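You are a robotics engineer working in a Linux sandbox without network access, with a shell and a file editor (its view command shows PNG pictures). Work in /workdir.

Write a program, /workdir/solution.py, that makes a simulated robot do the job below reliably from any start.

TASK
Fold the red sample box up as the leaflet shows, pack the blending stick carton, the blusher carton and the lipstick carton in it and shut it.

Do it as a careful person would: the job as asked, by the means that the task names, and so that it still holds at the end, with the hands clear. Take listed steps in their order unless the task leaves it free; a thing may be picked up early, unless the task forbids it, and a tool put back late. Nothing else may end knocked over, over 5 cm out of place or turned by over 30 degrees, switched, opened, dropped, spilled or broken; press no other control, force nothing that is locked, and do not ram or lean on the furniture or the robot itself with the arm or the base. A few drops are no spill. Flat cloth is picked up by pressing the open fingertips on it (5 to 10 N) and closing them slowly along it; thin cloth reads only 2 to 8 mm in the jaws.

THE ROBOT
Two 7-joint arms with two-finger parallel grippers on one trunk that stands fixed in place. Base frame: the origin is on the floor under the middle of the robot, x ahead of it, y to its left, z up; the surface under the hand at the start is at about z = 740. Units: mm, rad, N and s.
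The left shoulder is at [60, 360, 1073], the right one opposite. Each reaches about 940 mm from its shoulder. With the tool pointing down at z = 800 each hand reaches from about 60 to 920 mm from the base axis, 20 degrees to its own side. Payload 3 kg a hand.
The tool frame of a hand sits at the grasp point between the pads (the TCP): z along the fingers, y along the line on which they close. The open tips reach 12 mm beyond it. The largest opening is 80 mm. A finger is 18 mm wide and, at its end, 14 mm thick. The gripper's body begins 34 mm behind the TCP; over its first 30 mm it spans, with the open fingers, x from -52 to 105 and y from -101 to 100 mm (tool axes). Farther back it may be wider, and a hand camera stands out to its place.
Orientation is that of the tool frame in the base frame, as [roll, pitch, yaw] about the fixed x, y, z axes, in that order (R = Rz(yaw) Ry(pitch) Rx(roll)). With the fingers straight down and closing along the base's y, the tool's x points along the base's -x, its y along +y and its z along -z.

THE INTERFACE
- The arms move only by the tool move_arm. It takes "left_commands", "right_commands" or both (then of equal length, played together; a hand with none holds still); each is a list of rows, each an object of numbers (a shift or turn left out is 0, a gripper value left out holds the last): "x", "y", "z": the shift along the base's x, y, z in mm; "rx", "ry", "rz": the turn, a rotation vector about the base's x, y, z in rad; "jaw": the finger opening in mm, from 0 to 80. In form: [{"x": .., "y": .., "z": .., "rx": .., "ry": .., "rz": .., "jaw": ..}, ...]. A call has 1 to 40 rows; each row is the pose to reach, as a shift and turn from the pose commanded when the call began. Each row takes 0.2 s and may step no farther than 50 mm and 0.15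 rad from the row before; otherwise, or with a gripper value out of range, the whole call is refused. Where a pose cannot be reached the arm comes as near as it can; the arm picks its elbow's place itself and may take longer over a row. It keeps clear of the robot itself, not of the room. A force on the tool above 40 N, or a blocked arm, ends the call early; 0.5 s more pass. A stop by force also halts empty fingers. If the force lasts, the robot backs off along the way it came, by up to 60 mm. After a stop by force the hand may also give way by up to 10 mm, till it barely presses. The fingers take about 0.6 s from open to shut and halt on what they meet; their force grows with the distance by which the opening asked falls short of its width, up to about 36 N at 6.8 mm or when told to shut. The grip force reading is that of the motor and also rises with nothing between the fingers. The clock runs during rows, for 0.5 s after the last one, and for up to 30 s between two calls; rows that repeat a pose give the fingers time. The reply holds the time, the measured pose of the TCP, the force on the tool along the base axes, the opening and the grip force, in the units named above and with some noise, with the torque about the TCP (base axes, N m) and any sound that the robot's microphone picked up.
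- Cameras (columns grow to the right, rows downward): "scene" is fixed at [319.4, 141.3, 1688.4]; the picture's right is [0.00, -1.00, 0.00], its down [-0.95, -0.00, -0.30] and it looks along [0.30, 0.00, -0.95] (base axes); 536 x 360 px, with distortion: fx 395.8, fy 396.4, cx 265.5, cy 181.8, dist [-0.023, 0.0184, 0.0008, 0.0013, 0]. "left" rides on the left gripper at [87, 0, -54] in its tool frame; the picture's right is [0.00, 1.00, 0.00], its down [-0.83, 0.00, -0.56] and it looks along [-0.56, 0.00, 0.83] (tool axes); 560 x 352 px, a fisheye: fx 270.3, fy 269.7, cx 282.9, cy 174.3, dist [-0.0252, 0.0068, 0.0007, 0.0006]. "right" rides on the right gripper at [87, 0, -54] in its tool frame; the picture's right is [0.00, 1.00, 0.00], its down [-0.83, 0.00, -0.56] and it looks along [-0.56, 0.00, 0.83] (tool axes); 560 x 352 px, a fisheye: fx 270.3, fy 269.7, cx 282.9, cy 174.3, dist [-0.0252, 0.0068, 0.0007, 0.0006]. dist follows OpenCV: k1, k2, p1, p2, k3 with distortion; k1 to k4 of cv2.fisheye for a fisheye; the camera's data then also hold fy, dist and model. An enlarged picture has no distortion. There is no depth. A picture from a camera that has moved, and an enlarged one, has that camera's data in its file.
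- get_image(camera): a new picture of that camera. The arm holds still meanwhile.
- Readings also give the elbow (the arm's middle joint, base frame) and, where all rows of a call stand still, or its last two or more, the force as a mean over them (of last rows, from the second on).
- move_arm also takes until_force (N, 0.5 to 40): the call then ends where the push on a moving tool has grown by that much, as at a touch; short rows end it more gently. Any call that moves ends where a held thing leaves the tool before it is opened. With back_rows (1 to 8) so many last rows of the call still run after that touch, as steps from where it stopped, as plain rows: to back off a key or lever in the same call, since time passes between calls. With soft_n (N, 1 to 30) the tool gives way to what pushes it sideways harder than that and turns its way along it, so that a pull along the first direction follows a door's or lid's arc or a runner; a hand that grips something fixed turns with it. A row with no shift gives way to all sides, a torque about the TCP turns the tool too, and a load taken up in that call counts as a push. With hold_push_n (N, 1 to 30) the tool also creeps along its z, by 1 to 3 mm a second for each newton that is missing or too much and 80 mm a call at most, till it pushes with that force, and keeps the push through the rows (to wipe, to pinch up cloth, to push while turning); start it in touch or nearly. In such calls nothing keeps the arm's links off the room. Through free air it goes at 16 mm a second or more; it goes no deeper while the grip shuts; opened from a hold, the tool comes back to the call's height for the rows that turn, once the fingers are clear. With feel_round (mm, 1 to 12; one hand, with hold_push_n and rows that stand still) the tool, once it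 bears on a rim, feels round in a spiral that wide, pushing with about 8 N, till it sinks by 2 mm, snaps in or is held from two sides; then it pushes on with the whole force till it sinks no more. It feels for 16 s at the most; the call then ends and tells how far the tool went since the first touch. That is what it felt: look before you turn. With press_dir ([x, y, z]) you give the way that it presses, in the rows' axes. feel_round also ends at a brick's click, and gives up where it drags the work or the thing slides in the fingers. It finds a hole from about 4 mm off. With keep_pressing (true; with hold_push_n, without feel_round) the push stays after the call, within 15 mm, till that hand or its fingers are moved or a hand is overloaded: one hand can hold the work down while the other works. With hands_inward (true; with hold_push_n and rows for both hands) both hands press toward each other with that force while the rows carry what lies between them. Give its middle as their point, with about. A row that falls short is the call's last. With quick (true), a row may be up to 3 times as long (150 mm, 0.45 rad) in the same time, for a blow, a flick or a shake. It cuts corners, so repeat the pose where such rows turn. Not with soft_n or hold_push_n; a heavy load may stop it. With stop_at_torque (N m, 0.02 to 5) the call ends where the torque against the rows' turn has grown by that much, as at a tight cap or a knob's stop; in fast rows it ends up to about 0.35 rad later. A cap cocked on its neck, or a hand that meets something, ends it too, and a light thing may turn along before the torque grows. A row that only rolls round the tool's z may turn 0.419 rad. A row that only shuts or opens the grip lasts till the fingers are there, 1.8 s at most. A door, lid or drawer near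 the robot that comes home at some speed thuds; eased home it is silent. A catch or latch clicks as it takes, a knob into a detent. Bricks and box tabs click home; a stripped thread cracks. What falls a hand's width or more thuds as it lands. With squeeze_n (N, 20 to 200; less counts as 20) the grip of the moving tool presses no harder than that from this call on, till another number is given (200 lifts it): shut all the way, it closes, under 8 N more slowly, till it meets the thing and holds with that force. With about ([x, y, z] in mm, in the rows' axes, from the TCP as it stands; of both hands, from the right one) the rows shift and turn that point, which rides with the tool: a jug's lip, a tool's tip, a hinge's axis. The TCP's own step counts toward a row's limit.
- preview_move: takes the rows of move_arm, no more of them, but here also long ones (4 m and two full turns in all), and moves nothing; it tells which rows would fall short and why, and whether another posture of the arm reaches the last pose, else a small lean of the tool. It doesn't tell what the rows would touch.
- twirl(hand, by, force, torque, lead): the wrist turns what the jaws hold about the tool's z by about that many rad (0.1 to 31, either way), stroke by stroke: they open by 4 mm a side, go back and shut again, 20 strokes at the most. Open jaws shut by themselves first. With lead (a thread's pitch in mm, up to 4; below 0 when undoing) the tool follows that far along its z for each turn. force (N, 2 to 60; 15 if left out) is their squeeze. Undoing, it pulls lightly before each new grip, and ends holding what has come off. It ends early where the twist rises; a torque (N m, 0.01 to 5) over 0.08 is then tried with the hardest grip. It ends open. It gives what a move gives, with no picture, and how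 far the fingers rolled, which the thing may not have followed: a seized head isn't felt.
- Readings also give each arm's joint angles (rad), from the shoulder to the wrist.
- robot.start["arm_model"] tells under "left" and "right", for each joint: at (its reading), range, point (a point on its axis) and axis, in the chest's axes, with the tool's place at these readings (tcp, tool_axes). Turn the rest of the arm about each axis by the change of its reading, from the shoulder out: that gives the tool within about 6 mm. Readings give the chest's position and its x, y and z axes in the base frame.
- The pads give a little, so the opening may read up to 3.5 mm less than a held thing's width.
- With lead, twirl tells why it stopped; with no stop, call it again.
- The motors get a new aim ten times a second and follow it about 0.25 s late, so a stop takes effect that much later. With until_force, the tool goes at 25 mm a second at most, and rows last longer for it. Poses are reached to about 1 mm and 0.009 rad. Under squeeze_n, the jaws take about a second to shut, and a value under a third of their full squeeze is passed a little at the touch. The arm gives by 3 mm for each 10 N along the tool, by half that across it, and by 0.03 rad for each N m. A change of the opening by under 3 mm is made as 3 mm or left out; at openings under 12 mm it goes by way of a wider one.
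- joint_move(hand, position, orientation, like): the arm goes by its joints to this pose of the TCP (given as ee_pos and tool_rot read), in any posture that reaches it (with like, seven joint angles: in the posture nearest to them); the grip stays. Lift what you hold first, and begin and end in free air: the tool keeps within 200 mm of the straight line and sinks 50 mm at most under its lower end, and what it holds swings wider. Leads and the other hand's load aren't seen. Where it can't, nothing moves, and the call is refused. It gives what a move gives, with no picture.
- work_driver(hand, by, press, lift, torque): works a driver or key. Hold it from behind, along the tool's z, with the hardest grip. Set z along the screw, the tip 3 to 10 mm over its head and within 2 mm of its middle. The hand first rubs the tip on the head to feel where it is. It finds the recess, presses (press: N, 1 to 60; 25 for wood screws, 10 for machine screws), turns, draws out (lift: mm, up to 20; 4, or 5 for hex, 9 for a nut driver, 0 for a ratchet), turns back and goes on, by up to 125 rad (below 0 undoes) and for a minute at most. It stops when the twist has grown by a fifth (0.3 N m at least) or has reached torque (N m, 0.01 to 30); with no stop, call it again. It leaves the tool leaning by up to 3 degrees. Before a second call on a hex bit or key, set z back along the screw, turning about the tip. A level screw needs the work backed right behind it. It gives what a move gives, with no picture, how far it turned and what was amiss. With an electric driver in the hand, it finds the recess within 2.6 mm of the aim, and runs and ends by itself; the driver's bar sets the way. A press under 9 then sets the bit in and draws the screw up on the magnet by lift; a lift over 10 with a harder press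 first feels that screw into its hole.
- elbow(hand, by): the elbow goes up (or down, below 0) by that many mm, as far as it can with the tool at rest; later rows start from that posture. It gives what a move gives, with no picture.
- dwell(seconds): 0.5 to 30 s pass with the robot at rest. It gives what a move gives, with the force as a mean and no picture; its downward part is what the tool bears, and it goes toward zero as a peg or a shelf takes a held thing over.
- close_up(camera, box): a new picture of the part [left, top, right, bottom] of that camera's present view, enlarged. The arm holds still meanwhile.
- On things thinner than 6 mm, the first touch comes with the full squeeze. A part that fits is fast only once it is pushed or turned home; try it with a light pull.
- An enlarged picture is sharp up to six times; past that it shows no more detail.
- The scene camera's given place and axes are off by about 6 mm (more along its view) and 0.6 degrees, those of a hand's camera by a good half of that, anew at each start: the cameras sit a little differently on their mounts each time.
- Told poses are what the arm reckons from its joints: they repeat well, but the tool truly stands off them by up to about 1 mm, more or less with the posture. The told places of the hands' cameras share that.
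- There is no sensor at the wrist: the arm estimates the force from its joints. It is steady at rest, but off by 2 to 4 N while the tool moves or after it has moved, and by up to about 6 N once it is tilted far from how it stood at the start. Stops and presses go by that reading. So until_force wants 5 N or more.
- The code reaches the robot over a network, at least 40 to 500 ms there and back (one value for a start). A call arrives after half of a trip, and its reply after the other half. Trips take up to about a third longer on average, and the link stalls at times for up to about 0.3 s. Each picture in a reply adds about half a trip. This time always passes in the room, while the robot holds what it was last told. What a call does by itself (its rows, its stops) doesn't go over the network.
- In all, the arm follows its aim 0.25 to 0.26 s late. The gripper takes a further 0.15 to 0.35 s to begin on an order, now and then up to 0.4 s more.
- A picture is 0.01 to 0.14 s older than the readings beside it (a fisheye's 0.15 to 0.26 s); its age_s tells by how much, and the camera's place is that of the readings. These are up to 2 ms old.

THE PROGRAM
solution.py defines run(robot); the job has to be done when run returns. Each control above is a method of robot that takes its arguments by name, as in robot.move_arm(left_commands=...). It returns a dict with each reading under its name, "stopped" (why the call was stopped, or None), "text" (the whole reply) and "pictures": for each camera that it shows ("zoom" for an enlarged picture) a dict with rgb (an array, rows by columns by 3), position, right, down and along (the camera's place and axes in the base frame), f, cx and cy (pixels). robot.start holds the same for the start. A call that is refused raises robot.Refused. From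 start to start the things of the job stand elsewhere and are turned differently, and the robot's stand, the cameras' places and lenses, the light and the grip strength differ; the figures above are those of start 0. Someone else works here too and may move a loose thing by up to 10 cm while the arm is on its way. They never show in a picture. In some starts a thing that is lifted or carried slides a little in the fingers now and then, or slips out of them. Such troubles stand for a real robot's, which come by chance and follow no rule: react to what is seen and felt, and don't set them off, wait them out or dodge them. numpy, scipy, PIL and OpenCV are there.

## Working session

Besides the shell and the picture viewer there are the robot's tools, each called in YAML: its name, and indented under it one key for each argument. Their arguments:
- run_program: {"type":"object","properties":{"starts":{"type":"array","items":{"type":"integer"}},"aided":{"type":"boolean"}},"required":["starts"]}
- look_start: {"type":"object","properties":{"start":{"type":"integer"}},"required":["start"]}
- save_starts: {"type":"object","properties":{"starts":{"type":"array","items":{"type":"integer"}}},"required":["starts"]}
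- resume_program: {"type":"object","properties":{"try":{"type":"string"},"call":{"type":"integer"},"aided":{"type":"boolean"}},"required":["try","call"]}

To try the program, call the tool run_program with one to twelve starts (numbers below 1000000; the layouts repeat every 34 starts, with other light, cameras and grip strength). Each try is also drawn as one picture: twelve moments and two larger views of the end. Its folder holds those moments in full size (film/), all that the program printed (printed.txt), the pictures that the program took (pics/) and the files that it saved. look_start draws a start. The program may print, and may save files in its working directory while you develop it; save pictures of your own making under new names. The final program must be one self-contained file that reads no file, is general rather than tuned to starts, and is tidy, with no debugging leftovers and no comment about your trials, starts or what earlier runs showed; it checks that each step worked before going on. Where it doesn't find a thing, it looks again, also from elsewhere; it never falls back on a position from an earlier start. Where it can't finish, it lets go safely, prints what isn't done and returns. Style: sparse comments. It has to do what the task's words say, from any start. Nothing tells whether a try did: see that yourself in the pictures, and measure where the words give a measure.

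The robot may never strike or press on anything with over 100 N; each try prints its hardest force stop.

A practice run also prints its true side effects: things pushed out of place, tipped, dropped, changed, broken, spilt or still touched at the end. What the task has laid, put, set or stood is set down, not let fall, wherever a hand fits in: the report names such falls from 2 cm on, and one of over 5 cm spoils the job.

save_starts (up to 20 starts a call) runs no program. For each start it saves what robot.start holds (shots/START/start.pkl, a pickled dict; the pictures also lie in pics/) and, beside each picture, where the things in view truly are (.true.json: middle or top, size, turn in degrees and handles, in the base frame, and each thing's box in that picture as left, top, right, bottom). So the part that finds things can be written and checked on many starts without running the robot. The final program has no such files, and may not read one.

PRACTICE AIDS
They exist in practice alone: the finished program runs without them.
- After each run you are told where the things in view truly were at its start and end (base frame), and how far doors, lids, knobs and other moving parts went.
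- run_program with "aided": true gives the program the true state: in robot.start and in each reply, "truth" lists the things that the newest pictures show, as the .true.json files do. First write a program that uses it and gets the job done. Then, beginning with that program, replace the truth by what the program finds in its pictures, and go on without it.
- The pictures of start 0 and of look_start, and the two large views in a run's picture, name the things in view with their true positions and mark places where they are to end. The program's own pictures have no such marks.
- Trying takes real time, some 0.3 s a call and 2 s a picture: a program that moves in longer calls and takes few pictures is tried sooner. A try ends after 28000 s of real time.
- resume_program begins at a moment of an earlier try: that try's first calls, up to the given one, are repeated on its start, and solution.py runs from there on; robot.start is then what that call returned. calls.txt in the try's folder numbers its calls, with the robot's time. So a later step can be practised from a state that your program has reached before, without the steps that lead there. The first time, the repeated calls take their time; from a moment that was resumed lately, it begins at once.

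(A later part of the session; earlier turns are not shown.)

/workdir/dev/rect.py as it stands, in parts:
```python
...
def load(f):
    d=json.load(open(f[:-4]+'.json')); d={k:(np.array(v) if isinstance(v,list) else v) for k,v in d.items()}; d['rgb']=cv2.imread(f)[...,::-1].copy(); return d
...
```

View /workdir/runs/060_start3424/film.png

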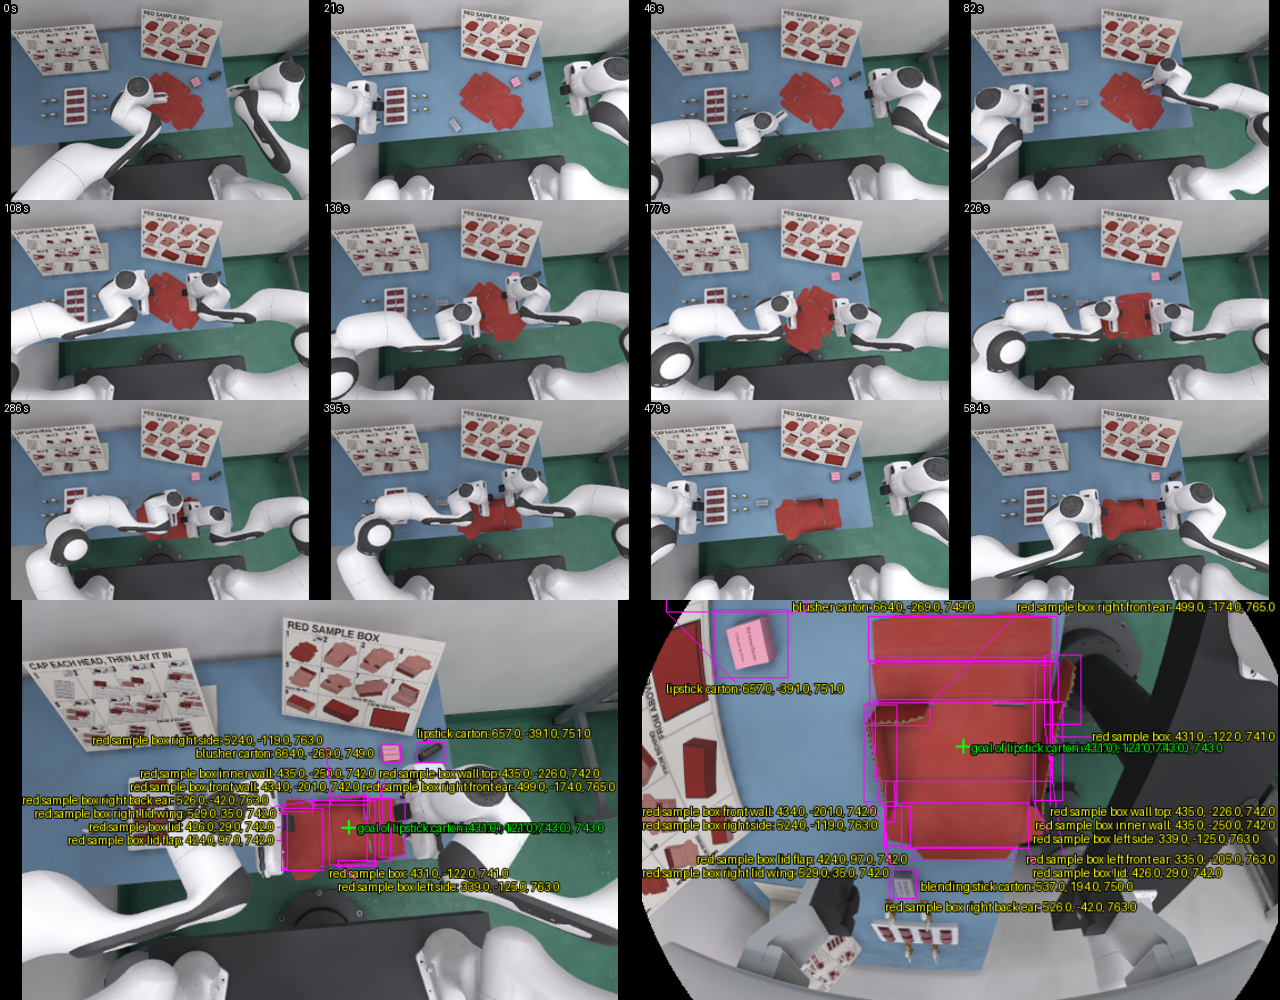

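```bash
cd /workdir && cat dev/build.sh && cat dev/hook.py && cat dev/lg.py && cat dev/resume.py && sed -n 1,200p src/d_table.py
```

```text
#!/bin/bash
# dev/build.sh [final]: builds solution.py from src/ (with the dev hook unless "final"); dev/extra.py is appended if it exists
cd /workdir; cat src/*.py > solution.py
if [ "$1" != final ]; then cat dev/hook.py >> solution.py; [ -f dev/extra.py ] && cat dev/extra.py >> solution.py; fi
python3 -m py_compile solution.py


# ======== dev hook
import json as _json, inspect as _inspect, pickle as _pickle
_T={}; _P={}; _N=[0]
def _pr(*a): print(*a,file=open('hook.txt','a'))
def _short(n): return (''.join(w[0] for w in n[14:].split()) or 'box') if n.startswith('red sample box') else n
_K={'side+':'rs','side-':'ls','front ear+':'rfe','front ear-':'lfe','back ear+':'rbe','back ear-':'lbe','front wall':'fw','wall top':'wt','inner wall':'iw','back wall':'bw','lid':'l','flap':'lf','wing+':'rlw','wing-':'llw'}
_call=Hands.call
def _c(self,control,**a):
    st=[f for f in _inspect.stack(0)[1:] if f.function not in ('move','one','rise','reach','swing_elbow_out','wait','see','_c')]; where=f'{st[0].function}:{st[0].lineno}'
    try: r=_call(self,control,**a)
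    except Stopped as e: _pr('  REFUSED',where,str(e)[:150]); raise
    _N[0]+=1
    if r.get('truth') and control in ('get_image',):
        t=r['truth']; _T.clear(); _T.update({_short(x['name']):x for x in (t['things'] if isinstance(t,dict) else t)})
    t=r.get('truth') or []
    for x in (t['things'] if isinstance(t,dict) else t):
        if x['name'].endswith('carton') or x['name']=='red sample box':
            c=V(*x['centre']); o=_P.get(x['name'],c); _P[x['name']]=c
            if np.linalg.norm(c-o)>22 and st[0].function not in ('square','lower','put','tip_over') and not (x['name'].endswith('carton') and x['name'].startswith('blend') and abs(c[2]-753)<2): _pr('  MOVED',_N[0],where,x['name'][:7],o.astype(int).tolist(),(c-o).astype(int).tolist())
    extra=[l for l in r['text'].split('\n') if not l.startswith(('left','right','clock','chest','stop','picture')) and control!='get_image']
    if r['stopped'] and 'until_force' not in a and not ('left the tool' in r['stopped'] and not self.carrying): _pr('  STOP',_N[0],where,r['stopped'][:70])
    elif extra and not r['stopped']: _pr('  T',_N[0],where,str(extra)[:110])
    open('log.jsonl','a').write(_json.dumps({'n':_N[0],'tag':where,'control':control,'o':self.origin.tolist(),'A':self.axes.tolist(),'stopped':r['stopped'],**{k:np.array(v).tolist() for k,v in r.items() if k.startswith(('left_','right_','clock'))},'truth':r.get('truth')})+'\n')
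    return r
Hands.call=_c
_look=Job.look
def _l(self,scan=(),expected=None):
    b0=self.box
    fr=_inspect.stack(0)[1]; name=fr.frame.f_locals['act'].__name__ if 'act' in fr.frame.f_locals else fr.function
    try: q=_look(self,scan,expected)
    except GiveUp: _pr(name,'LOOK FAILED',_N[0],{k:round(v['now']) for k,v in _T.items() if abs(v.get('now',0))>2}); raise
    b=self.box; o=f"{_N[0]} {name} q{q:.2f} ({b['x']-self.station[0]:.0f},{b['y']-self.station[1]:.0f},{b['yaw']:.0f})"
    d=np.hypot(b['x']-b0['x'],b['y']-b0['y'])
    if d>16: o+=f' JUMP{d:.0f}'
    if 'box' in _T:
        t=_T['box']; e=(b['x']-t['centre'][0],b['y']-t['centre'][1],wrap(b['yaw']-t['yaw']))
        if max(map(abs,e))>2 or t['tilt']: o+=' ERR%.1f,%.1f,%.1f'%e+f" t{t['tilt']}"
    for n,k in _K.items():
        t=_T.get(k,{}).get('now')
        if n in (scan or {}) or t is not None and abs(t-b[n])>6: o+=f" {k}={b[n]:.0f}"+('' if t is None else f'/{t:.0f}')
    _pr(o); _save(self); return q
Job.look=_l
def _save(self):
    import os
    _pickle.dump({k:getattr(self,k) for k in ('blue','mount','box','cartons','station')},open(f'state_{_N[0]}.pkl','wb'))
    if not os.path.exists('table.pkl'): _pickle.dump(self.table.__dict__,open('table.pkl','wb'))
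_put=Job.put
def _p(self,name,*a):
    ok=_put(self,name,*a); c=self.cartons[name]; t=_T.get(name+' carton')
    _pr(_N[0],'put',name[:7],ok,f"({c['x']-self.box['x']:.0f},{c['y']-self.box['y']:.0f},{c['yaw']:.0f})",'' if t is None else 'err %.0f,%.0f,%.0f z%.0f'%(c['x']-t['centre'][0],c['y']-t['centre'][1],wrap(c['yaw']-t['yaw'],90),t['foot_top_z'][0]-740)); return ok
Job.put=_p
_refind=Job.refind
def _r(self,*name): _pr(_N[0],'refind',name); return _refind(self,*name)
Job.refind=_r

_let=let_lid_up
def let_lid_up(h): _pr(_N[0],'LID NOT TUCKED'); _let(h)

_fc=fit_carton
def fit_carton(views,c,b):
    r,q=_fc(views,c,b); d=np.hypot(r['x']-c['x'],r['y']-c['y'])
    if (d>12 or q<0.55) and _inspect.stack(0)[1].function!='<genexpr>': _pr('  CARTON',_N[0],_inspect.stack(0)[1].function,c['name'][:7],f'd{d:.0f} q{q:.2f}')
    return r,q

_dc=Job.drag_clear
def _d(self,hand,c,grip):
    r=_dc(self,hand,c,grip)
    if r: _pr('  DRAG',_N[0],c['name'][:7],self.in_box_frame(c)[:2].round(),self.in_box_frame(self.cartons[c['name']])[:2].round())
    return r
Job.drag_clear=_d
#!/usr/bin/env python3
import sys,json,numpy as np
run,a,b=sys.argv[1],int(sys.argv[2]),int(sys.argv[3]); hands=sys.argv[4].split(','); keys=sys.argv[5].split(',') if len(sys.argv)>5 else []
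def sh(n): return (''.join(w[0] for w in n[14:].split()) or 'box') if n.startswith('red sample box') else n
for l in open(f'runs/{run}/log.jsonl'):
    r={**globals().get("r",{}),**json.loads(l)}
    if not a<=r['n']<=b or r['control']=='get_image': continue
    o,A=np.array(r['o']),np.array(r['A']); s=f"{r['n']} {r['tag'].split(':')[1]} t{r['clock']:.0f}"
    for h in hands:
        h={'r':'right','l':'left'}[h]; p=(np.array(r[h+'_ee_pos'])-o)@A; f=np.array(r[h+'_wrist_force'])@A
        s+=f" {h[0]}({p[0]:.1f},{p[1]:.1f},{p[2]:.1f}) F({f[0]:.0f},{f[1]:.0f},{f[2]:.0f}) w{r[h+'_gripper_width']:.1f}"+(f" g{r[h+'_grasp_force']:.0f}" if r[h+'_grasp_force']>1 else '')
    t=r['truth']; t=t['things'] if isinstance(t,dict) else t; T={sh(x['name']):x for x in t or []}
    for k in keys:
        if k not in T: continue
        if k=='box': c=(np.array(T[k]['centre'])-o)@A; s+=f" box({c[0]:.0f},{c[1]:.0f},{c[2]:.0f},{T[k]['yaw']:.0f})"+(f"t{T[k]['tilt']}" if T[k]['tilt'] else '')
        else: s+=f" {k}={T[k].get('now')}"
    print(s+(' STOP' if r['stopped'] else ''))
#!/usr/bin/env python3
# dev/resume.py RUN N "statements using job": builds solution.py that goes on from state_N (resume at call N-2)
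import sys,pickle,base64,zlib,os,subprocess,numpy as np
run,n,body=sys.argv[1],int(sys.argv[2]),sys.argv[3]
st=pickle.load(open(f'runs/{run}/state_{n}.pkl','rb'))
tp=f'runs/{run}/table.pkl'
tb=pickle.load(open(tp,'rb')) if os.path.exists(tp) else dict(near=430,right=-400,room=np.full((280,447),200.),obstacles=np.zeros((280,447),bool),top=np.ones((280,447),bool))
tb['room']=tb['room'].astype(np.float32)
blob=base64.b64encode(zlib.compress(pickle.dumps((st,tb)))).decode()
open('dev/extra.py','w').write(f'''
def _work(job):
    import base64,zlib
    st,tb=_pickle.loads(zlib.decompress(base64.b64decode("{blob}")))
    job.__dict__.update(st); job.table=Table.__new__(Table); job.table.__dict__.update(tb); _N[0]={n-2}
    hands=job.hands; hands.frame(job.box['x'],job.box['y'],job.box['yaw'])
'''+''.join('    '+l+'\n' for l in body.split('\n'))+'Job.work=_work\n')
subprocess.run(['dev/build.sh']); print('resume at call',n-2)
# ---------------------------------------------------------------- the table and the cartons

CARTONS = {'blending stick': (75, 34, 21), 'blusher': (50, 50, 18), 'lipstick': (78, 23, 23)}
SHOULDER = {'right': V(60, -360), 'left': V(60, 360)}
WORK_YAW = {'right': 90, 'left': -90}
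TURN_POINT = V(0, 20, 0)
CELL = 3.0
GRID = np.moveaxis(np.mgrid[240:1080:CELL, -620:720:CELL], 0, -1)


def from_above(views, layer, height=0.0):
    """Each view's layer as it falls on a level plane, and how much of it is seen."""
    spots = np.dstack([GRID, np.full(GRID.shape[:2], TABLE + height)])
    return (V(*[v.at(layer(v) * v.valid, spots) for v in views]), V(*[v.at(v.valid, spots) for v in views]))


def mean_from_above(views, layer, height=0.0):
    values, seen = from_above(views, layer, height)
    return values.sum(0) / (seen.sum(0) + 0.2)


def area(*outlines):
    mask = np.zeros(GRID.shape[:2], np.uint8)
    for points in outlines:
        cv2.fillConvexPoly(mask, cv2.convexHull(np.int32(np.round((points[:, 1::-1] - GRID[0, 0, ::-1]) / CELL))), 1)
    return mask > 0


def distance_to(mask):
    return ndimage.distance_transform_edt(~mask) * CELL


def panels_above(box, height):
    """The outline of each panel's part that is higher than that."""
    points = placed(panel_frames(box), RIM_PANEL, RIM_PLACE)
    parts = [points[(RIM_PANEL == i) & (points[:, 2] > TABLE + height)] for i in range(len(NAMES))]
    return [part for part in parts if len(part)]


def footprint(box):
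    return area(*panels_above(box, -np.inf))


def find_blank(views):
    labels, count = ndimage.label(mean_from_above(views, lambda v: v.red) > 0.5)
    if not count:
        return None
    cells = GRID[labels == 1 + np.argmax(np.bincount(labels.ravel())[1:])]
    middle = cells.mean(0)
    long_way = np.linalg.eigh(np.cov(cells.T))[1][:, 1]
    found = []
    for yaw in np.degrees(np.arctan2(long_way[1], long_way[0])) + V(-90, 90):
        x, y = middle - (Rz(yaw) @ V(0, 35, 0))[:2]
        flat = {**dict.fromkeys(NAMES[1:], 0.0), 'x': x, 'y': y, 'yaw': yaw}
        found.append(shift_box(views, flat, (12, 12, 6)))
    box, quality = find_box(views, max(found, key=lambda box: sum(cover(v, box) for v in views)), calibrate=True)
    return box if quality > 0.7 else None


def looks_like(view, name):
    if name == 'blusher':
        return view.like((0.52, -0.03), (0.17, 0.08))
    dark = np.clip((-0.45 - view.colour[..., 2]) / 0.3, 0, 1)
    if name == 'blending stick':
        return view.like((0.2, -0.08), (0.09, 0.055)) * (1 - dark)
    return np.maximum(dark * view.like((0.22, -0.12), (0.25, 0.25)), view.like((0.3, -0.24), (0.1, 0.09)) * 0.4)


def corners(carton):
    unit_box = V(*[(x, y, z) for x in (-0.5, 0.5) for y in (-0.5, 0.5) for z in (0, 1)])
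    return V(carton['x'], carton['y'], TABLE + carton['z']) + (unit_box * carton['size']) @ Rz(carton['yaw']).T


def grip_turns(carton):
    return (0, 90) if carton['size'][0] == carton['size'][1] else (0,)


def finger_marks(carton):
    """Where the fingers pass on either side of a carton, in its own axes."""
    return V(*[(x, s * (carton['size'][1] / 2 + y)) for x in (-9, 0, 9) for s in (-1, 1) for y in range(2, 27, 3)])


def spot_carton(views, name, within, z):
    """The place within that area where something of the carton's colour and size stands free at height z."""
    size = CARTONS[name]
    like = mean_from_above(views, lambda v: looks_like(v, name) * (1 - v.table), z + size[2] * 0.7).astype(np.float32)
    ground = mean_from_above(views, lambda v: np.maximum(v.table, v.red), z + size[2] * 0.7).astype(np.float32)
    offsets = np.moveaxis(np.mgrid[-66:67:CELL, -66:67:CELL], 0, -1)
    best = (0.15, None)
    for yaw in range(0, 180, 10):
        outside = (abs(offsets @ Rz(yaw)[:2, :2]) - V(*size[:2]) / 2).max(-1)
        body, ring = np.float32(outside < 0), np.float32((outside > 6) & (outside < 18))
        score = cv2.filter2D(like, -1, body / body.sum()) * cv2.filter2D(ground, -1, ring / ring.sum()) * within
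        if score.max() > best[0]:
            x, y = GRID[np.unravel_index(score.argmax(), score.shape)]
            best = (score.max(), {'name': name, 'x': x, 'y': y, 'z': z, 'yaw': yaw, 'size': size})
    return best[1]


def silhouette(view, *bodies):
    mask = np.zeros(view.valid.shape, np.uint8)
    for points in bodies:
        cv2.fillConvexPoly(mask, cv2.convexHull(np.int32(np.clip(view.project(points), -2000, 2000) * 16)), 1, shift=4)
    return mask > 0


def fit_carton(views, carton, box):
    """Fits the carton's outline where the box cannot hide it; also tells how well it then fits the pictures."""
    votes, open_to_view = [], []
    for v in views:
        floor = v.like((-0.15, -0.27), (0.2, 0.15))
        ground = np.maximum(np.maximum(v.table, np.clip(v.red * 2 - 1, 0, 1)), floor)
        like = looks_like(v, carton['name'])
        open_to_view.append(v.valid * ~silhouette(v, *panels_above(box, carton['z'] + carton['size'][2])))
        votes.append(np.clip(like + 0.5 * (1 - ground) - ground * (1 - like), -1, 1) * open_to_view[-1])

    def total(layers, state):
        return sum(layer[silhouette(v, corners(state))].sum() for v, layer in zip(views, layers))

    carton, best = climb(lambda state: total(votes, state), carton, {'x': 6, 'y': 6, 'yaw': 8}, 5)
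    return carton, best / max(1, total(open_to_view, carton), 0.5 * total([v.valid for v in views], carton))


def find_carton(views, name, box, within):
    """Searches the table and, once the box has walls, its floor and their tops."""
    spots = [spot_carton(views, name, within, 0.0)]
    if panels_above(box, 40):
        tray = distance_to(area(V(*PANELS['base'][3]) @ Rz(box['yaw'])[:2, :2].T + (box['x'], box['y']))) < 10
        spots += [spot_carton(views, name, tray, z) for z in (CARD, 45.0)]
    close = [v for v in views if v.camera != 'scene']
    carton, quality = max((fit_carton(close, c, box) for c in spots if c), key=lambda fit: fit[1], default=(None, 0))
    return carton if quality > 0.3 else None


class Table:
    """What the survey shows of the table top: its near and right edges and what stands on it."""

    def __init__(self, views):
        self.bare = from_above(views, lambda v: v.table)[0].max(0) > 0.5
        sure = ndimage.binary_opening(mean_from_above(views, lambda v: v.table) > 0.4, iterations=4)
        labels, _ = ndimage.label(sure)
        sizes = np.bincount(labels.ravel())
        top = sure & (sizes[labels] > 0.15 * sizes[1:].max())
        x, y = GRID[..., 0], GRID[..., 1]
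        rows = top.any(0) & (abs(y[0] - 50) < 300)
        self.near = np.percentile(np.where(top, x, np.inf).min(0)[rows], 30) - CELL / 2
        columns = top.any(1) & (x[:, 0] < self.near + 400)
        self.right = np.percentile(np.where(top, y, np.inf).min(1)[columns], 30) - CELL / 2
        self.top = (x > self.near) & (y > self.right)

    def mark_obstacles(self, box, cartons):
        known = distance_to(footprint(box) | area(*[corners(c) for c in cartons])) < 14
        rim = distance_to(~self.top) < 12
        self.obstacles = ndimage.binary_opening(~self.bare & ~known & ~rim)
        self.room = distance_to(self.obstacles) - distance_to(~self.obstacles)

    def hand_room(self, spots, yaw):
        """The room that an upright hand has there. Its body is higher than the foot of what it may meet."""
        body = V(*[(x, y) for x in (-27, 27) for y in (-102, -60, 60, 102)], (-104, -15), (-104, 15), (53, 0))
        fingers = V(*[(x, y) for x in (-10, 10) for y in (-50, 50)])
        return np.minimum(least(self.room, spots, body, yaw) + 20, least(self.room, spots, fingers, yaw))

    def station(self):
        """Where the box is best folded: in both arms' reach, with room for the hands."""
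        x = self.near + 95
        choices = [y for y in range(-140, -30, 5) if y - 160 > self.right] or [self.right + 160]
        y = max(choices, key=lambda y: min(self.room[work_area(x, y)].min(), 20) - 0.1 * abs(y + 65))
        return x, y

    def parking(self, carton, hand, keep_clear, taken):
        """The best free place and hand's yaw for a carton: outside keep_clear, with finger room from taken."""
        spots = GRID[::3, ::3].reshape(-1, 2)
        long, wide, _ = V(*carton['size']) / 2
        outline = V(*[(x, y) for x in (-long, 0, long) for y in (-wide, 0, wide)])
        fingers = np.vstack([outline, V(*[(x, y) for x in (-10, 10) for y in (-wide - 28, wide + 28)])])
        free = np.minimum(distance_to(keep_clear), 0.6 * distance_to(~self.top))
        apart = distance_to(taken | self.obstacles)
        reach = 790 - np.linalg.norm(spots - SHOULDER[hand], axis=1)
        travel = np.linalg.norm(spots - (carton['x'], carton['y']), axis=1)
        best = (-np.inf,)
        for yaw in (0, WORK_YAW[hand]):
            margin = np.min([least(free, spots, outline, yaw), least(apart, spots, fingers, yaw) - 6,
                             self.hand_room(spots, yaw), reach], axis=0)
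            score = np.where(margin > 3, np.minimum(margin, 22) - 0.03 * travel, -np.inf)
            if score.max() > best[0]:
                best = (score.max(), *spots[score.argmax()], yaw)
        return best[1:]


def least(field, spots, outline, yaw):
    """The least value of a map under an outline, for the outline set at each of the spots."""
    cells = (np.reshape(spots, (-1, 1, 2)) + outline @ Rz(yaw)[:2, :2].T - GRID[0, 0]) / CELL
    return ndimage.map_coordinates(field, np.moveaxis(cells, -1, 0), order=1, mode='nearest').min(1)


def work_area(x, y):
    """Where the blank, the fingers and the leaning hands' cameras come near the table."""
    parts = ((-155, 155, -130, 205), (-170, 170, 10, 55), (-105, 105, -165, 255), (-45, 45, -290, 0), (-55, 65, 0, 385))
    return area(*[V((a, c), (a, d), (b, c), (b, d)) + (x, y) for a, b, c, d in parts])
```

```bash
cd /workdir
dev/build.sh && wc -l solution.py
```

```text
1511 solution.py
```

run_program:
  starts: [3424]
  aided: true

```text
start 3424: the program ran to its end; ended at 558 s after 333 calls; force stops 0; side effects: none; picture: runs/061_start3424/film.png
truly, at the start (base frame, mm): red sample box middle [552.0, -77.0, 741.0], turned 139.0 degrees; blending stick carton middle [397.0, 124.0, 750.0], turned -147.0 degrees; red sample box inside top [551.0, -78.0, 743.0], turned 139.0 degrees; blusher carton middle [628.0, -266.0, 749.0], turned 110.0 degrees; lipstick carton middle [657.0, -391.0, 751.0], turned -64.0 degrees; red sample box right front ear middle [520.0, 58.0, 741.0], turned to -0.0 degrees (shut 90.0, open 0.0); red sample box right side middle [467.0, -2.0, 741.0], turned to 0.0 degrees (shut 90.0, open 0.0); red sample box right back ear middle [416.0,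 -61.0, 741.0], turned to 0.0 degrees (shut 90.0, open 0.0); red sample box front wall middle [604.0, -18.0, 741.0], turned to -0.0 degrees (shut 90.0, open 0.0); red sample box wall top middle [620.0, 1.0, 741.0], turned to -0.0 degrees (shut 90.0, open 0.0); red sample box inner wall middle [636.0, 19.0, 741.0], turned to 0.0 degrees (shut 90.0, open 0.0); red sample box back wall middle [500.0, -136.0, 741.0], turned to -0.0 degrees (shut 90.0, open 0.0); red sample box right lid wing middle [374.0, -125.0, 741.0], turned to 0.0 degrees (shut 90.0, open 0.0); red sample box lid middle [452.0, -191.0, 741.0], turned to -0.0 degrees (shut 90.0, open 0.0); red sample box left lid wing middle [528.0, -260.0, 741.0], turned to 0.0 degrees (shut 90.0, open 0.0); red sample box left front ear middle [690.0, -91.0, 741.0], turned to -0.0 degrees (shut 90.0, open 0.0)
truly, at the end (base frame, mm): red sample box middle [431.0, -122.0, 741.0], turned 2.0 degrees; blending stick carton middle [537.0, 193.0, 750.0], turned 90.0 degrees; red sample box inside top [431.0, -120.0, 743.0], turned 2.0 degrees; blusher carton middle [663.0, -269.0, 749.0], turned 90.0 degrees; lipstick carton middle [657.0, -391.0, 751.0], turned -64.0 degrees; red sample box right front ear middle [498.0, -174.0, 765.0], turned to 89.1 degrees (shut 90.0, open 0.0); red sample box left front ear middle [334.0, -204.0, 763.0], turned to -12.4 degrees (shut 90.0, open 0.0); red sample box wall top middle [433.0, -225.0, 742.0], turned to 0.4 degrees (shut 90.0, open 0.0); red sample box inner wall middle [434.0, -249.0, 742.0], turned to -0.0 degrees (shut 90.0, open 0.0); red sample box front wall middle [433.0, -200.0, 742.0], turned to 0.1 degrees (shut 90.0, open 0.0); red sample box lid flap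 middle [425.0, 98.0, 742.0], turned to 0.3 degrees (shut 90.0, open 0.0); red sample box left side middle [338.0, -124.0, 763.0], turned to 86.7 degrees (shut 90.0, open 0.0); red sample box lid middle [427.0, 29.0, 742.0], turned to 0.0 degrees (shut 90.0, open 0.0); red sample box right side middle [524.0, -119.0, 763.0], turned to 86.2 degrees (shut 90.0, open 0.0); red sample box right back ear middle [526.0, -42.0, 763.0], turned to -11.3 degrees (shut 90.0, open 0.0); red sample box right lid wing middle [529.0, 35.0, 742.0], turned to 0.2 degrees (shut 90.0, open 0.0)
truly, parts that move: red sample box right front ear turns from 90 (shut) to 0 (open) degrees: -0 at the start, -26.8 to 155.8 on the way, 89.1 at the end; red sample box right side turns from 90 (shut) to 0 (open) degrees: 0 at the start, 0 to 145.6 on the way, 86.2 at the end; red sample box right back ear turns from 90 (shut) to 0 (open) degrees: 0 at the start, -26.7 to 0.3 on the way, -11.3 at the end; red sample box front wall turns from 90 (shut) to 0 (open) degrees: -0 at the start, -0.1 to 0.1 on the way, 0.1 at the end; red sample box wall top turns from 90 (shut) to 0 (open) degrees: -0 at the start, -0 to 0.4 on the way, 0.4 at the end; red sample box inner wall turns from 90 (shut) to 0 (open) degrees: 0 at the start, 0 to 0 on the way, -0 at the end; red sample box back wall turns from 90 (shut) to 0 (open) degrees: -0 at the start, -0.1 to 0.1 on the way, 0 at the end; red sample box right lid wing turns from 90 (shut) to 0 (open) degrees: 0 at the start, 0 to 0.3 on the way, 0.2 at the end
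Not done: fold the box, pack the cartons, shut the box (the front ear would not stay in place).
```

```bash
cd /workdir && tail -40 runs/061_start3424/hook.txt; python3 - <<'E'
import json,numpy as np
r={}
for l in open('runs/061_start3424/log.jsonl'):
    r={**r,**json.loads(l)}
    if 240<=r['n']<=275 and r['control']!='get_image':
        print(r['n'],r['tag'],r['control'],'t%.0f'%r['clock'],np.round(r['right_ee_pos']).astype(int),np.round(r['right_joint angles'],2),np.round(r['right_elbow']).astype(int), r['stopped'])
E
```

```text
35 put blendin True (-14,268,-90) err 0,-1,-0 z0
52 put blusher True (111,-193,0) err -1,0,0 z0
57 clear_space q0.99 (122,48,139)
74 square q0.98 (55,37,135)
91 square q0.98 (24,14,89)
108 square q0.99 (16,2,42)
125 square q0.99 (5,-2,5)
142 square q1.00 (1,-1,1)
176 side_up q0.99 (-3,1,3) rs=86/86
205 side_up q0.97 (-1,2,2) ls=89/87
226 front_ear_in q0.97 (-2,4,1) rfe=89/89
  REFUSED sweep_ear:788 it found no way there; nothing moved
242 front_ear_in q0.98 (-2,6,2) lfe=-11/-12
  REFUSED sweep_ear:788 it found no way there; nothing moved
258 front_ear_in q0.96 (-2,7,3) lfe=-11/-12
258 refind ('blending stick', 'blusher', 'lipstick')
281 clear_space q0.97 (-2,7,3)
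  REFUSED sweep_ear:788 it found no way there; nothing moved
297 front_ear_in q0.97 (-2,8,4) lfe=-12/-12
314 square q0.98 (-0,2,1)
329 front_ear_in q0.98 (0,3,1) lfe=-11/-12
240 look:1120 dwell t420 [ 430 -217  940] [-1.67  0.65  1.87  2.71 -0.7   0.74 -0.78] [ 122 -539 1339] None
243 take_side:770 move_arm t424 [ 430 -217  940] [-1.67  0.65  1.87  2.71 -0.7   0.74 -0.78] [ 122 -539 1339] None
244 take_side:770 joint_move t426 [ 430 -217  940] [-1.66  0.65  1.87  2.71 -0.7   0.74 -0.78] [ 122 -539 1339] None
245 take_side:770 move_arm t427 [ 430 -216  940] [-1.66  0.65  1.87  2.71 -0.7   0.74 -0.78] [ 122 -539 1339] None
246 take_side:770 joint_move t428 [ 430 -216  940] [-1.66  0.65  1.87  2.71 -0.7   0.74 -0.78] [ 122 -539 1339] None
247 take_side:771 move_arm t429 [ 430 -216  940] [-1.66  0.65  1.87  2.71 -0.7   0.74 -0.78] [ 122 -539 1339] None
248 take_side:772 move_arm t431 [ 430 -216  940] [-1.66  0.65  1.87  2.71 -0.7   0.74 -0.78] [ 122 -539 1339] None
249 sweep_ear:788 move_arm t433 [ 317 -185  878] [-1.75  0.54  1.92  3.03 -0.79  0.37 -0.65] [ 111 -510 1358] None
250 sweep_ear:788 move_arm t434 [ 317 -185  872] [-1.72  0.51  1.89  3.03 -0.78  0.33 -0.65] [ 118 -501 1362] None
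251 back_off:1137 move_arm t435 [ 317 -185  872] [-1.72  0.51  1.89  3.03 -0.78  0.33 -0.65] [ 118 -501 1362] None
252 back_off:1137 move_arm t437 [ 317 -185  872] [-1.72  0.51  1.89  3.03 -0.78  0.33 -0.65] [ 118 -501 1362] None
253 back_off:1138 move_arm t439 [ 317 -195  932] [-1.92  0.84  2.1   3.02 -0.77  0.69 -0.64] [  56 -580 1314] None
254 lift:1107 move_arm t441 [ 317 -195  931] [-1.92  0.84  2.1   3.02 -0.77  0.69 -0.65] [  56 -580 1314] None
255 look:1119 move_arm t442 [ 431 -214  940] [-1.66  0.64  1.88  2.7  -0.68  0.74 -0.81] [ 124 -534 1342] None
256 look:1120 dwell t444 [ 431 -214  940] [-1.66  0.64  1.88  2.7  -0.68  0.74 -0.8 ] [ 124 -534 1342] None
259 lift:1107 move_arm t448 [ 431 -214 1000] [-1.75  0.76  2.05  2.65 -0.64  0.94 -0.79] [  99 -560 1328] None
260 look_round:1076 move_arm t450 [ 470 -400 1079] [-2.03  0.87  2.13  2.43 -0.72  1.35 -1.06] [  27 -583 1310] None
261 look_round:1078 move_arm t451 [ 470 -400 1079] [-2.03  0.87  2.13  2.43 -0.72  1.35 -1.06] [  27 -582 1310] None
262 look_round:1078 joint_move t453 [ 470 -400 1080] [-1.71  1.35  2.08  2.38 -1.05  1.74 -0.81] [  89 -667 1180] None
263 look_round:1079 move_arm t454 [ 470 -400 1080] [-1.71  1.35  2.08  2.38 -1.05  1.74 -0.81] [  89 -667 1180] None
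264 look_round:1079 joint_move t456 [ 470 -400 1080] [-1.71  1.35  2.08  2.38 -1.05  1.74 -0.81] [  89 -667 1180] None
265 look_round:1080 dwell t457 [ 470 -400 1080] [-1.71  1.35  2.08  2.38 -1.05  1.74 -0.81] [  89 -667 1180] None
267 look_round:1081 dwell t459 [ 470 -400 1080] [-1.71  1.35  2.08  2.38 -1.05  1.74 -0.81] [  89 -667 1180] None
270 look_round:1076 move_arm t462 [ 570 -170 1040] [-1.    1.12  1.76  2.03 -1.08  1.53 -0.5 ] [ 278 -549 1226] None
271 look_round:1081 dwell t463 [ 570 -170 1041] [-1.    1.12  1.76  2.04 -1.08  1.53 -0.5 ] [ 278 -550 1225] None
274 look_round:1076 move_arm t468 [ 530 -230 1070] [-1.35  0.88  1.89  2.2  -0.84  1.39  0.9 ] [ 187 -564 1294] None
275 look_round:1081 dwell t469 [ 530 -230 1070] [-1.35  0.88  1.89  2.2  -0.84  1.39  0.9 ] [ 187 -564 1294] None
```

```bash
cd /workdir && python3 - <<'E'
import json,numpy as np,glob,pickle,collections
from scipy.spatial.transform import Rotation
s=pickle.load(open(sorted(glob.glob('shots/*/start.pkl'))[0],'rb'))
m=s['arm_model']['right']; print({k:(v if k!='joints' else '') for k,v in m.items()} if isinstance(m,dict) else m)
try:
    for j in m['joints']: print(j)
except Exception as e: print(e)
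best=collections.defaultdict(list)
for f in sorted(glob.glob('runs/05[4-9]_*/log.jsonl')+glob.glob('runs/061_*/log.jsonl')):
    r={}; top={}
    for l in open(f):
        r={**r,**json.loads(l)}
        for h in('right','left'):
            k=(h,r['tag'].split(':')[0]); q=r[h+'_joint angles'][3]
            if q>top.get(k,(0,))[0]: top[k]=(q,f[5:-10],r['n'],np.round(r[h+'_ee_pos']).astype(int).tolist())
    for k,v in top.items(): best[k].append(v)
for k,v in sorted(best.items(),key=lambda kv:-max(kv[1])[0])[:14]:
    print(k,[(round(a,2),b,n,p) for a,b,n,p in sorted(v,reverse=True)[:3]])
E
```

```text
{'at': [0.38554, 0.00175, 0.11397, 2.24886, -0.00157, 0.89064, 0.50126], 'range': [[-2.86234, 2.86234], [-1.72788, 1.72788], [-2.86234, 2.86234], [0.10472, 3.03687], [-2.86234, 2.86234], [-0.57596, 3.12414], [-3.64774, 2.07694]], 'point': [[60.0, -360.0, 0.0], [60.0, -360.0, 0.0], [60.5, -359.8, 316.0], [132.9, -320.3, 315.9], [440.6, -152.3, 138.7], [440.6, -152.3, 138.7], [517.9, -110.1, 31.7]], 'axis': [[0.0, 0.0, 1.0], [-0.3761, 0.9266, 0.0], [0.0016, 0.0006, 1.0], [-0.4791, 0.8777, 0.0002], [0.6826, 0.3728, -0.6286], [-0.48, 0.8773, -0.0011], [0.0009, -0.0007, -1.0]], 'slides': [False, False, False, False, False, False, False], 'tcp': [517.9, -110.2, -68.3], 'tool_axes': [[-1.0, 0.0005, -0.0009], [0.0005, 1.0, -0.0007], [0.0009, -0.0007, -1.0]]}
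'joints'
('right', 'sweep_ear') [(3.04, '061_start3424', 288, [314, -184, 877]), (3.03, '055_start24', 311, [315, -181, 873]), (2.99, '056_start50', 200, [297, -125, 813])]
('right', 'back_off') [(3.03, '061_start3424', 290, [315, -184, 876]), (3.03, '055_start24', 312, [315, -180, 873]), (3.0, '055_start16', 209, [301, -138, 930])]
('right', 'lift') [(3.03, '055_start24', 315, [315, -191, 934]), (3.02, '061_start3424', 238, [316, -195, 934]), (3.0, '055_start16', 210, [300, -138, 930])]
('right', 'leave_side') [(2.86, '056_start31', 257, [362, -142, 818]), (2.83, '054_start43', 724, [336, -44, 821]), (2.82, '056_start50', 556, [339, -45, 821])]
('right', 'take_side') [(2.82, '056_start50', 508, [339, -46, 870]), (2.81, '054_start43', 717, [336, -44, 816]), (2.81, '056_start31', 487, [338, -44, 871])]
('left', 'hold') [(2.81, '056_start58', 381, [390, 138, 870]), (2.79, '056_start31', 401, [394, 139, 870]), (2.79, '059_start111', 438, [396, 139, 870])]
('right', 'crease_wall_top') [(2.81, '056_start50', 251, [426, -191, 900]), (2.79, '056_start31', 302, [430, -179, 900]), (2.77, '054_start43', 393, [433, -180, 854])]
('right', 'hold') [(2.8, '061_start3424', 143, [395, -166, 870]), (2.79, '056_start50', 255, [425, -191, 853]), (2.78, '055_start24', 159, [403, -166, 870])]
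('left', 'pick') [(2.8, '056_start31', 562, [422, 363, 854]), (2.67, '055_start21', 609, [466, 344, 854]), (2.66, '054_start42', 472, [474, 362, 854])]
('right', 'roll_inner_wall') [(2.79, '056_start31', 327, [431, -206, 900]), (2.79, '056_start50', 364, [432, -212, 900]), (2.78, '058_start111', 357, [435, -206, 900])]
('left', 'lower') [(2.79, '056_start31', 569, [422, 363, 918]), (2.67, '055_start21', 616, [465, 344, 915]), (2.65, '054_start42', 479, [474, 361, 916])]
('left', 'lift') [(2.78, '059_start111', 467, [396, 138, 930]), (2.78, '056_start31', 430, [394, 138, 929]), (2.78, '058_start111', 464, [397, 139, 930])]
('right', 'front_wall_up') [(2.77, '056_start31', 281, [431, -233, 870]), (2.77, '056_start58', 265, [437, -230, 870]), (2.77, '056_start50', 231, [425, -244, 870])]
('right', 'tip_over') [(2.77, '054_start43', 722, [337, -44, 773]), (2.77, '056_start50', 554, [339, -45, 772]), (2.76, '056_start33', 480, [336, -41, 772])]
```

```bash
cd /workdir && python3 - <<'E'
import glob,pickle
out={}
for f in sorted(glob.glob('runs/0[56]*_start*/')):
    s=sorted(glob.glob(f+'state_*.pkl'))
    if s:
        st=pickle.load(open(s[0],'rb'))['station']; n=int(f.split('start')[1][:-1])
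        out.setdefault(n%34,[]).append((n,round(st[0]),st[1]))
for k,v in sorted(out.items(),key=lambda kv:kv[1][0][1]): print(k,sorted(set(v)))
E
cat dev/model.py | head -80; cat dev/chk.py | head -60
```

```text
16 [(16, 430, -75), (50, 432, -75)]
31 [(31, 430, -65)]
9 [(43, 432, -65), (111, 432, -65)]
24 [(24, 432, -125), (58, 430, -65), (3424, 430, -125)]
33 [(33, 432, -65), (101, 432, -65)]
0 [(0, 480, -65), (102, 484, -65)]
5 [(5, 480, -65), (107, 484, -65)]
1 [(35, 480, -75), (103, 480, -75)]
3 [(37, 480, -125), (105, 480, -125)]
6 [(40, 480, -65), (108, 480, -65)]
8 [(42, 480, -65), (110, 480, -65)]
25 [(59, 480, -65)]
17 [(17, 480, -65)]
20 [(20, 480, -125), (54, 480, -125)]
26 [(26, 480, -75)]
21 [(21, 484, -80)]
27 [(27, 484, -80)]
11 [(45, 484, -125), (113, 478, -125), (113, 480, -125)]
30 [(30, 532, -80)]
2 [(36, 532, -80), (104, 532, -75)]
4 [(38, 532, -65), (106, 532, -65)]
7 [(41, 532, -80), (109, 532, -75)]
10 [(44, 532, -65), (112, 532, -65)]
15 [(15, 532, -65), (117, 532, -65)]
18 [(18, 532, -65)]
28 [(28, 532, -125)]
29 [(29, 532, -65)]
32 [(32, 532, -65), (100, 532, -65)]
14 [(48, 532, -65), (116, 532, -65)]
12 [(12, 534, -75), (114, 532, -80), (114, 532, -75)]
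13 [(13, 582, -125), (115, 582, -125)]
23 [(23, 582, -80)]
19 [(19, 582, -80)]
22 [(22, 582, -65), (56, 582, -65)]
import numpy as np, cv2, itertools
from scipy.spatial import ConvexHull, cKDTree
from scipy.spatial.transform import Rotation as Rot
def Rz(a): return Rot.from_euler('z',a,degrees=True).as_matrix()
def Ry(a): return Rot.from_euler('y',a,degrees=True).as_matrix()
def Rx(a): return Rot.from_euler('x',a,degrees=True).as_matrix()
DOWN=np.diag([-1.,1,-1])
def V(*a): return np.array(a,float)
def cyl(r,z0,z1,c=(0,0)): return np.array([(c[0]+r*np.cos(a),c[1]+r*np.sin(a),z) for a in np.arange(12)*np.pi/6 for z in (z0,z1)])
def hand_parts(w):
    P={}
    for s,n in ((1,'f+'),(-1,'f-')):
        pts=[(x,y,z) for x in (-9,9) for y,z in ((0,9),(14.5,9),(0,-6))]+[(x,y,12) for x in (-6,6) for y in (0,13.5)]
        P[n+'tip']=np.array([(x,s*(y+w/2),z) for x,y,z in pts])
        pts=[(x,y,z) for x in (-9,9) for y,z in ((7,9),(14.5,9))]+[(x,y,z) for x in (-10.5,10.5) for y,z in ((26.4,-24),(26.4,-36),(4,-24),(4,-36))]
        P[n]=np.array([(x,s*(y+w/2),z) for x,y,z in pts])
    P['body']=np.array([(sx*x,sy*y,z) for sx in (-1,1) for sy in (-1,1) for x,y,z in ((19,100,-34),(22,102,-45),(27,100,-92),(32,40,-100),(32,30,-126))])
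    Rc=np.array([[0,1,0],[-.83,0,-.56],[-.56,0,.83]]).T
    P['cam']=np.array([V(87,0,-54)+Rc@V(x,y,z) for x in (-14,14) for y in (-14,14) for z in (-24,2)])
    P['stalk']=np.array([(x,y,z+dz) for x,z in ((30,-92),(92,-68)) for y in (-5,5) for dz in (-5,5)])
    P['block']=np.array([(x,y,z) for x in (-53,-24) for y in (-17,17) for z in (-84,-46)])
    P['l7']=cyl(45,-100,-157)
    P['knob']=np.vstack([cyl(22,-108,-150,(45,-45)),cyl(30,-108,-150)])
    P['l6']=cyl(56,-157,-275)
    return P
def hand(p,R,w): return {k:v@R.T+p for k,v in hand_parts(w).items()}
T=2.8
def mirror(p): return [(-x,y) for x,y in p]
_side=[(91.5,-53.2),(134.7,-53.2),(134.7,53.2),(91.5,53.2)]
_fe=[(94.5,-53.2),(94.5,-107.5),(123,-107.5),(133,-88),(133,-53.2)]
_be=[(94.5,53.2),(133,53.2),(133,83),(123,102.5),(94.5,102.5)]
_w=[(86.8,105),(93,106.5),(100,111),(108,120),(116,132),(122,144),(122,182),(86.8,195.5)]
PANELS={'base':(None,None,None,[(-91.5,-56.5),(91.5,-56.5),(91.5,56.5),(-91.5,56.5)]),
'rs':('base',(91.5,0),(0,-1),_side),'ls':('base',(-91.5,0),(0,1),mirror(_side)),
'rfe':('rs',(0,-53.2),(-1,0),_fe),'lfe':('ls',(0,-53.2),(-1,0),mirror(_fe)),
'rbe':('rs',(0,53.2),(1,0),_be),'lbe':('ls',(0,53.2),(1,0),mirror(_be)),
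'fw':('base',(0,-56.5),(-1,0),[(-92.7,-56.5),(-92.7,-99.5),(92.7,-99.5),(92.7,-56.5)]),
'wt':('fw',(0,-99.5),(-1,0),[(-88.5,-99.5),(-88.5,-106.2),(88.5,-106.2),(88.5,-99.5)]),
'iw':('wt',(0,-106.2),(-1,0),[(-88.5,-106.2),(-86,-146),(-66,-149),(66,-149),(86,-146),(88.5,-106.2)]),
'bw':('base',(0,56.5),(1,0),[(-91.5,56.5),(91.5,56.5),(91.5,99.7),(-91.5,99.7)]),
'l':('bw',(0,99.7),(1,0),[(-87.5,99.7),(87.5,99.7),(87.5,202.9),(-87.5,202.9)]),
'lf':('l',(0,202.9),(1,0),[(-82,202.9),(82,202.9),(71,237),(-71,237)]),
'rlw':('l',(86.8,0),(0,-1),_w),'llw':('l',(-86.8,0),(0,1),mirror(_w))}
def tf(name,A):
    par,piv,ax,_=PANELS[name]
    if par is None: return np.eye(3),np.zeros(3)
    R0,t0=tf(par,A); R=Rot.from_rotvec(V(*ax,0)*np.radians(A.get(name,0))).as_matrix(); c=V(*piv,T/2)
    return R0@R,R0@(c-R@c)+t0
def box(A):
    o={}
    for n,(_,_,_,poly) in PANELS.items():
        R,t=tf(n,A); o[n]=np.array([(x,y,z) for x,y in poly for z in (0,T)])@R.T+t
    return o
def dist(A,B,it=60):
    """GJK-like distance of two convex hulls (0 when they meet)"""
    from scipy.optimize import nnls
    D=(A[:,None]-B[None]).reshape(-1,3)
    k=1e3
    w,_=nnls(np.vstack([D.T,k*np.ones(len(D))]),V(0,0,0,k),maxiter=2000)
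    return float(np.linalg.norm(w@D/w.sum()))
def clear(H,G,lim=25):
    o=[]
    for a,A in H.items():
        for b,B in G.items():
            if np.linalg.norm(np.maximum(0,np.maximum(A.min(0)-B.max(0),B.min(0)-A.max(0))))>lim: continue
            d=dist(A,B)
            if d<lim: o.append((round(d,1),a,b))
    return sorted(o)
def at(pt,R,local=(0,0,12)): return V(*pt)-R@V(*local)
def draw(sets,views=((0,0),(90,0),(0,90),(35,30)),S=1.3,size=420,c=(0,0,80)):
    ims=[]
    for az,el in views:
        M=Rx(el-90)@Rz(-az); im=np.full((size,size,3),255,np.uint8); faces=[]
        for parts,col in sets:
            for P in parts.values():
                Q=(P-V(*c))@M.T; h=ConvexHull(Q)
                for s,e in zip(h.simplices,h.equations):
                    if e[2]>0: faces.append((Q[s],e,col))
        zb=np.full((size,size),-1e9); Y,X=np.mgrid[:size,:size]; X=(X-size/2)/S; Y=(size/2-Y)/S
        for q,e,col in faces:
import sys; sys.path.insert(0,'/workdir/dev')
from arm import *
from x1 import tool,shut,pad,up,cos,sin,touching
LO,HI=np.array(AM['left']['range']).T
def near(h,p,R,like,q=None):
    q=np.array(like if q is None else q,float)
    for i in range(45):
        t,Rt,P,A=fk(h,q); e=np.r_[(p-t)/300,Rot.from_matrix(R@Rt.T).as_rotvec()]
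        J=np.vstack([np.cross(A,t-P).T/300,A.T]); Ji=J.T@np.linalg.inv(J@J.T+1e-5*np.eye(6))
        dq=Ji@e+((np.eye(7)-Ji@J)@(np.array(like)-q)*0.4 if i<38 else 0); dq*=min(1,0.3/max(1e-9,np.abs(dq).max())); q=np.clip(q+dq,LO,HI)
    return q,np.linalg.norm(e[:3])*300+np.degrees(np.linalg.norm(e[3:])),np.minimum(q-LO,HI-q).min()
def hulls(h,p,R,w,q):
    H=hand(p,R,w); del H['l6']
    if h=='left': H['knob']=(hand_parts(w)['knob']*V(1,-1,1))@R.T+p
    H.update(links(h,q)); return H
OUT=[-0.45,1.0,0.85,2.0,-1.0,0.4,-0.55]
OUT2=[-0.7,1.25,1.1,2.0,-1.4,0.7,-0.35]
def chk(F=None,L=None,A={},x0=(480,550,620),y0=-20,tag='',pic=False,skip=('f+tip','f-tip'),lF=OUT,lL=OUT,q=False):
    s=tag+' '
    for x in x0:
        o=V(x,y0,740); Hs={}; s+=f'|{x}:'
        for k,h,w,like in (('F','right',F,lF),('L','left',L,lL)):
            if w is None: continue
            r=near(h,w[0]+o,w[1],like); Hs[k]={n:P-o for n,P in hulls(h,w[0]+o,w[1],w[2],r[0]).items()}
            s+=f" {k}{'!!' if r[1]>1 else ''}m{r[2]:.1f}"
            if q: s+=str(r[0].round(2).tolist()).replace(' ','')
        if len(Hs)==2: s+=' '+str(clear(Hs['F'],Hs['L'],50)[:1]).replace("'",'').replace(' ','')
    for k in Hs:
        low=min((P[:,2].min(),n) for n,P in Hs[k].items() if n[0]!='f')
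        s+=f' |{k} low{low[0]:.0f}{low[1]}'+str([c for c in clear({n:P for n,P in Hs[k].items() if n not in skip and not (n[0]=="f" and not A)},box(A),8)][:3]).replace("'",'').replace(' ','')
    print(s)
    if pic: cv2.imwrite('/workdir/pics/m.png',draw([(box(A),RED)]+[(H,c) for H,c in zip(Hs.values(),(GREY,BLUE))],S=pic if pic is not True else 1.0))
```

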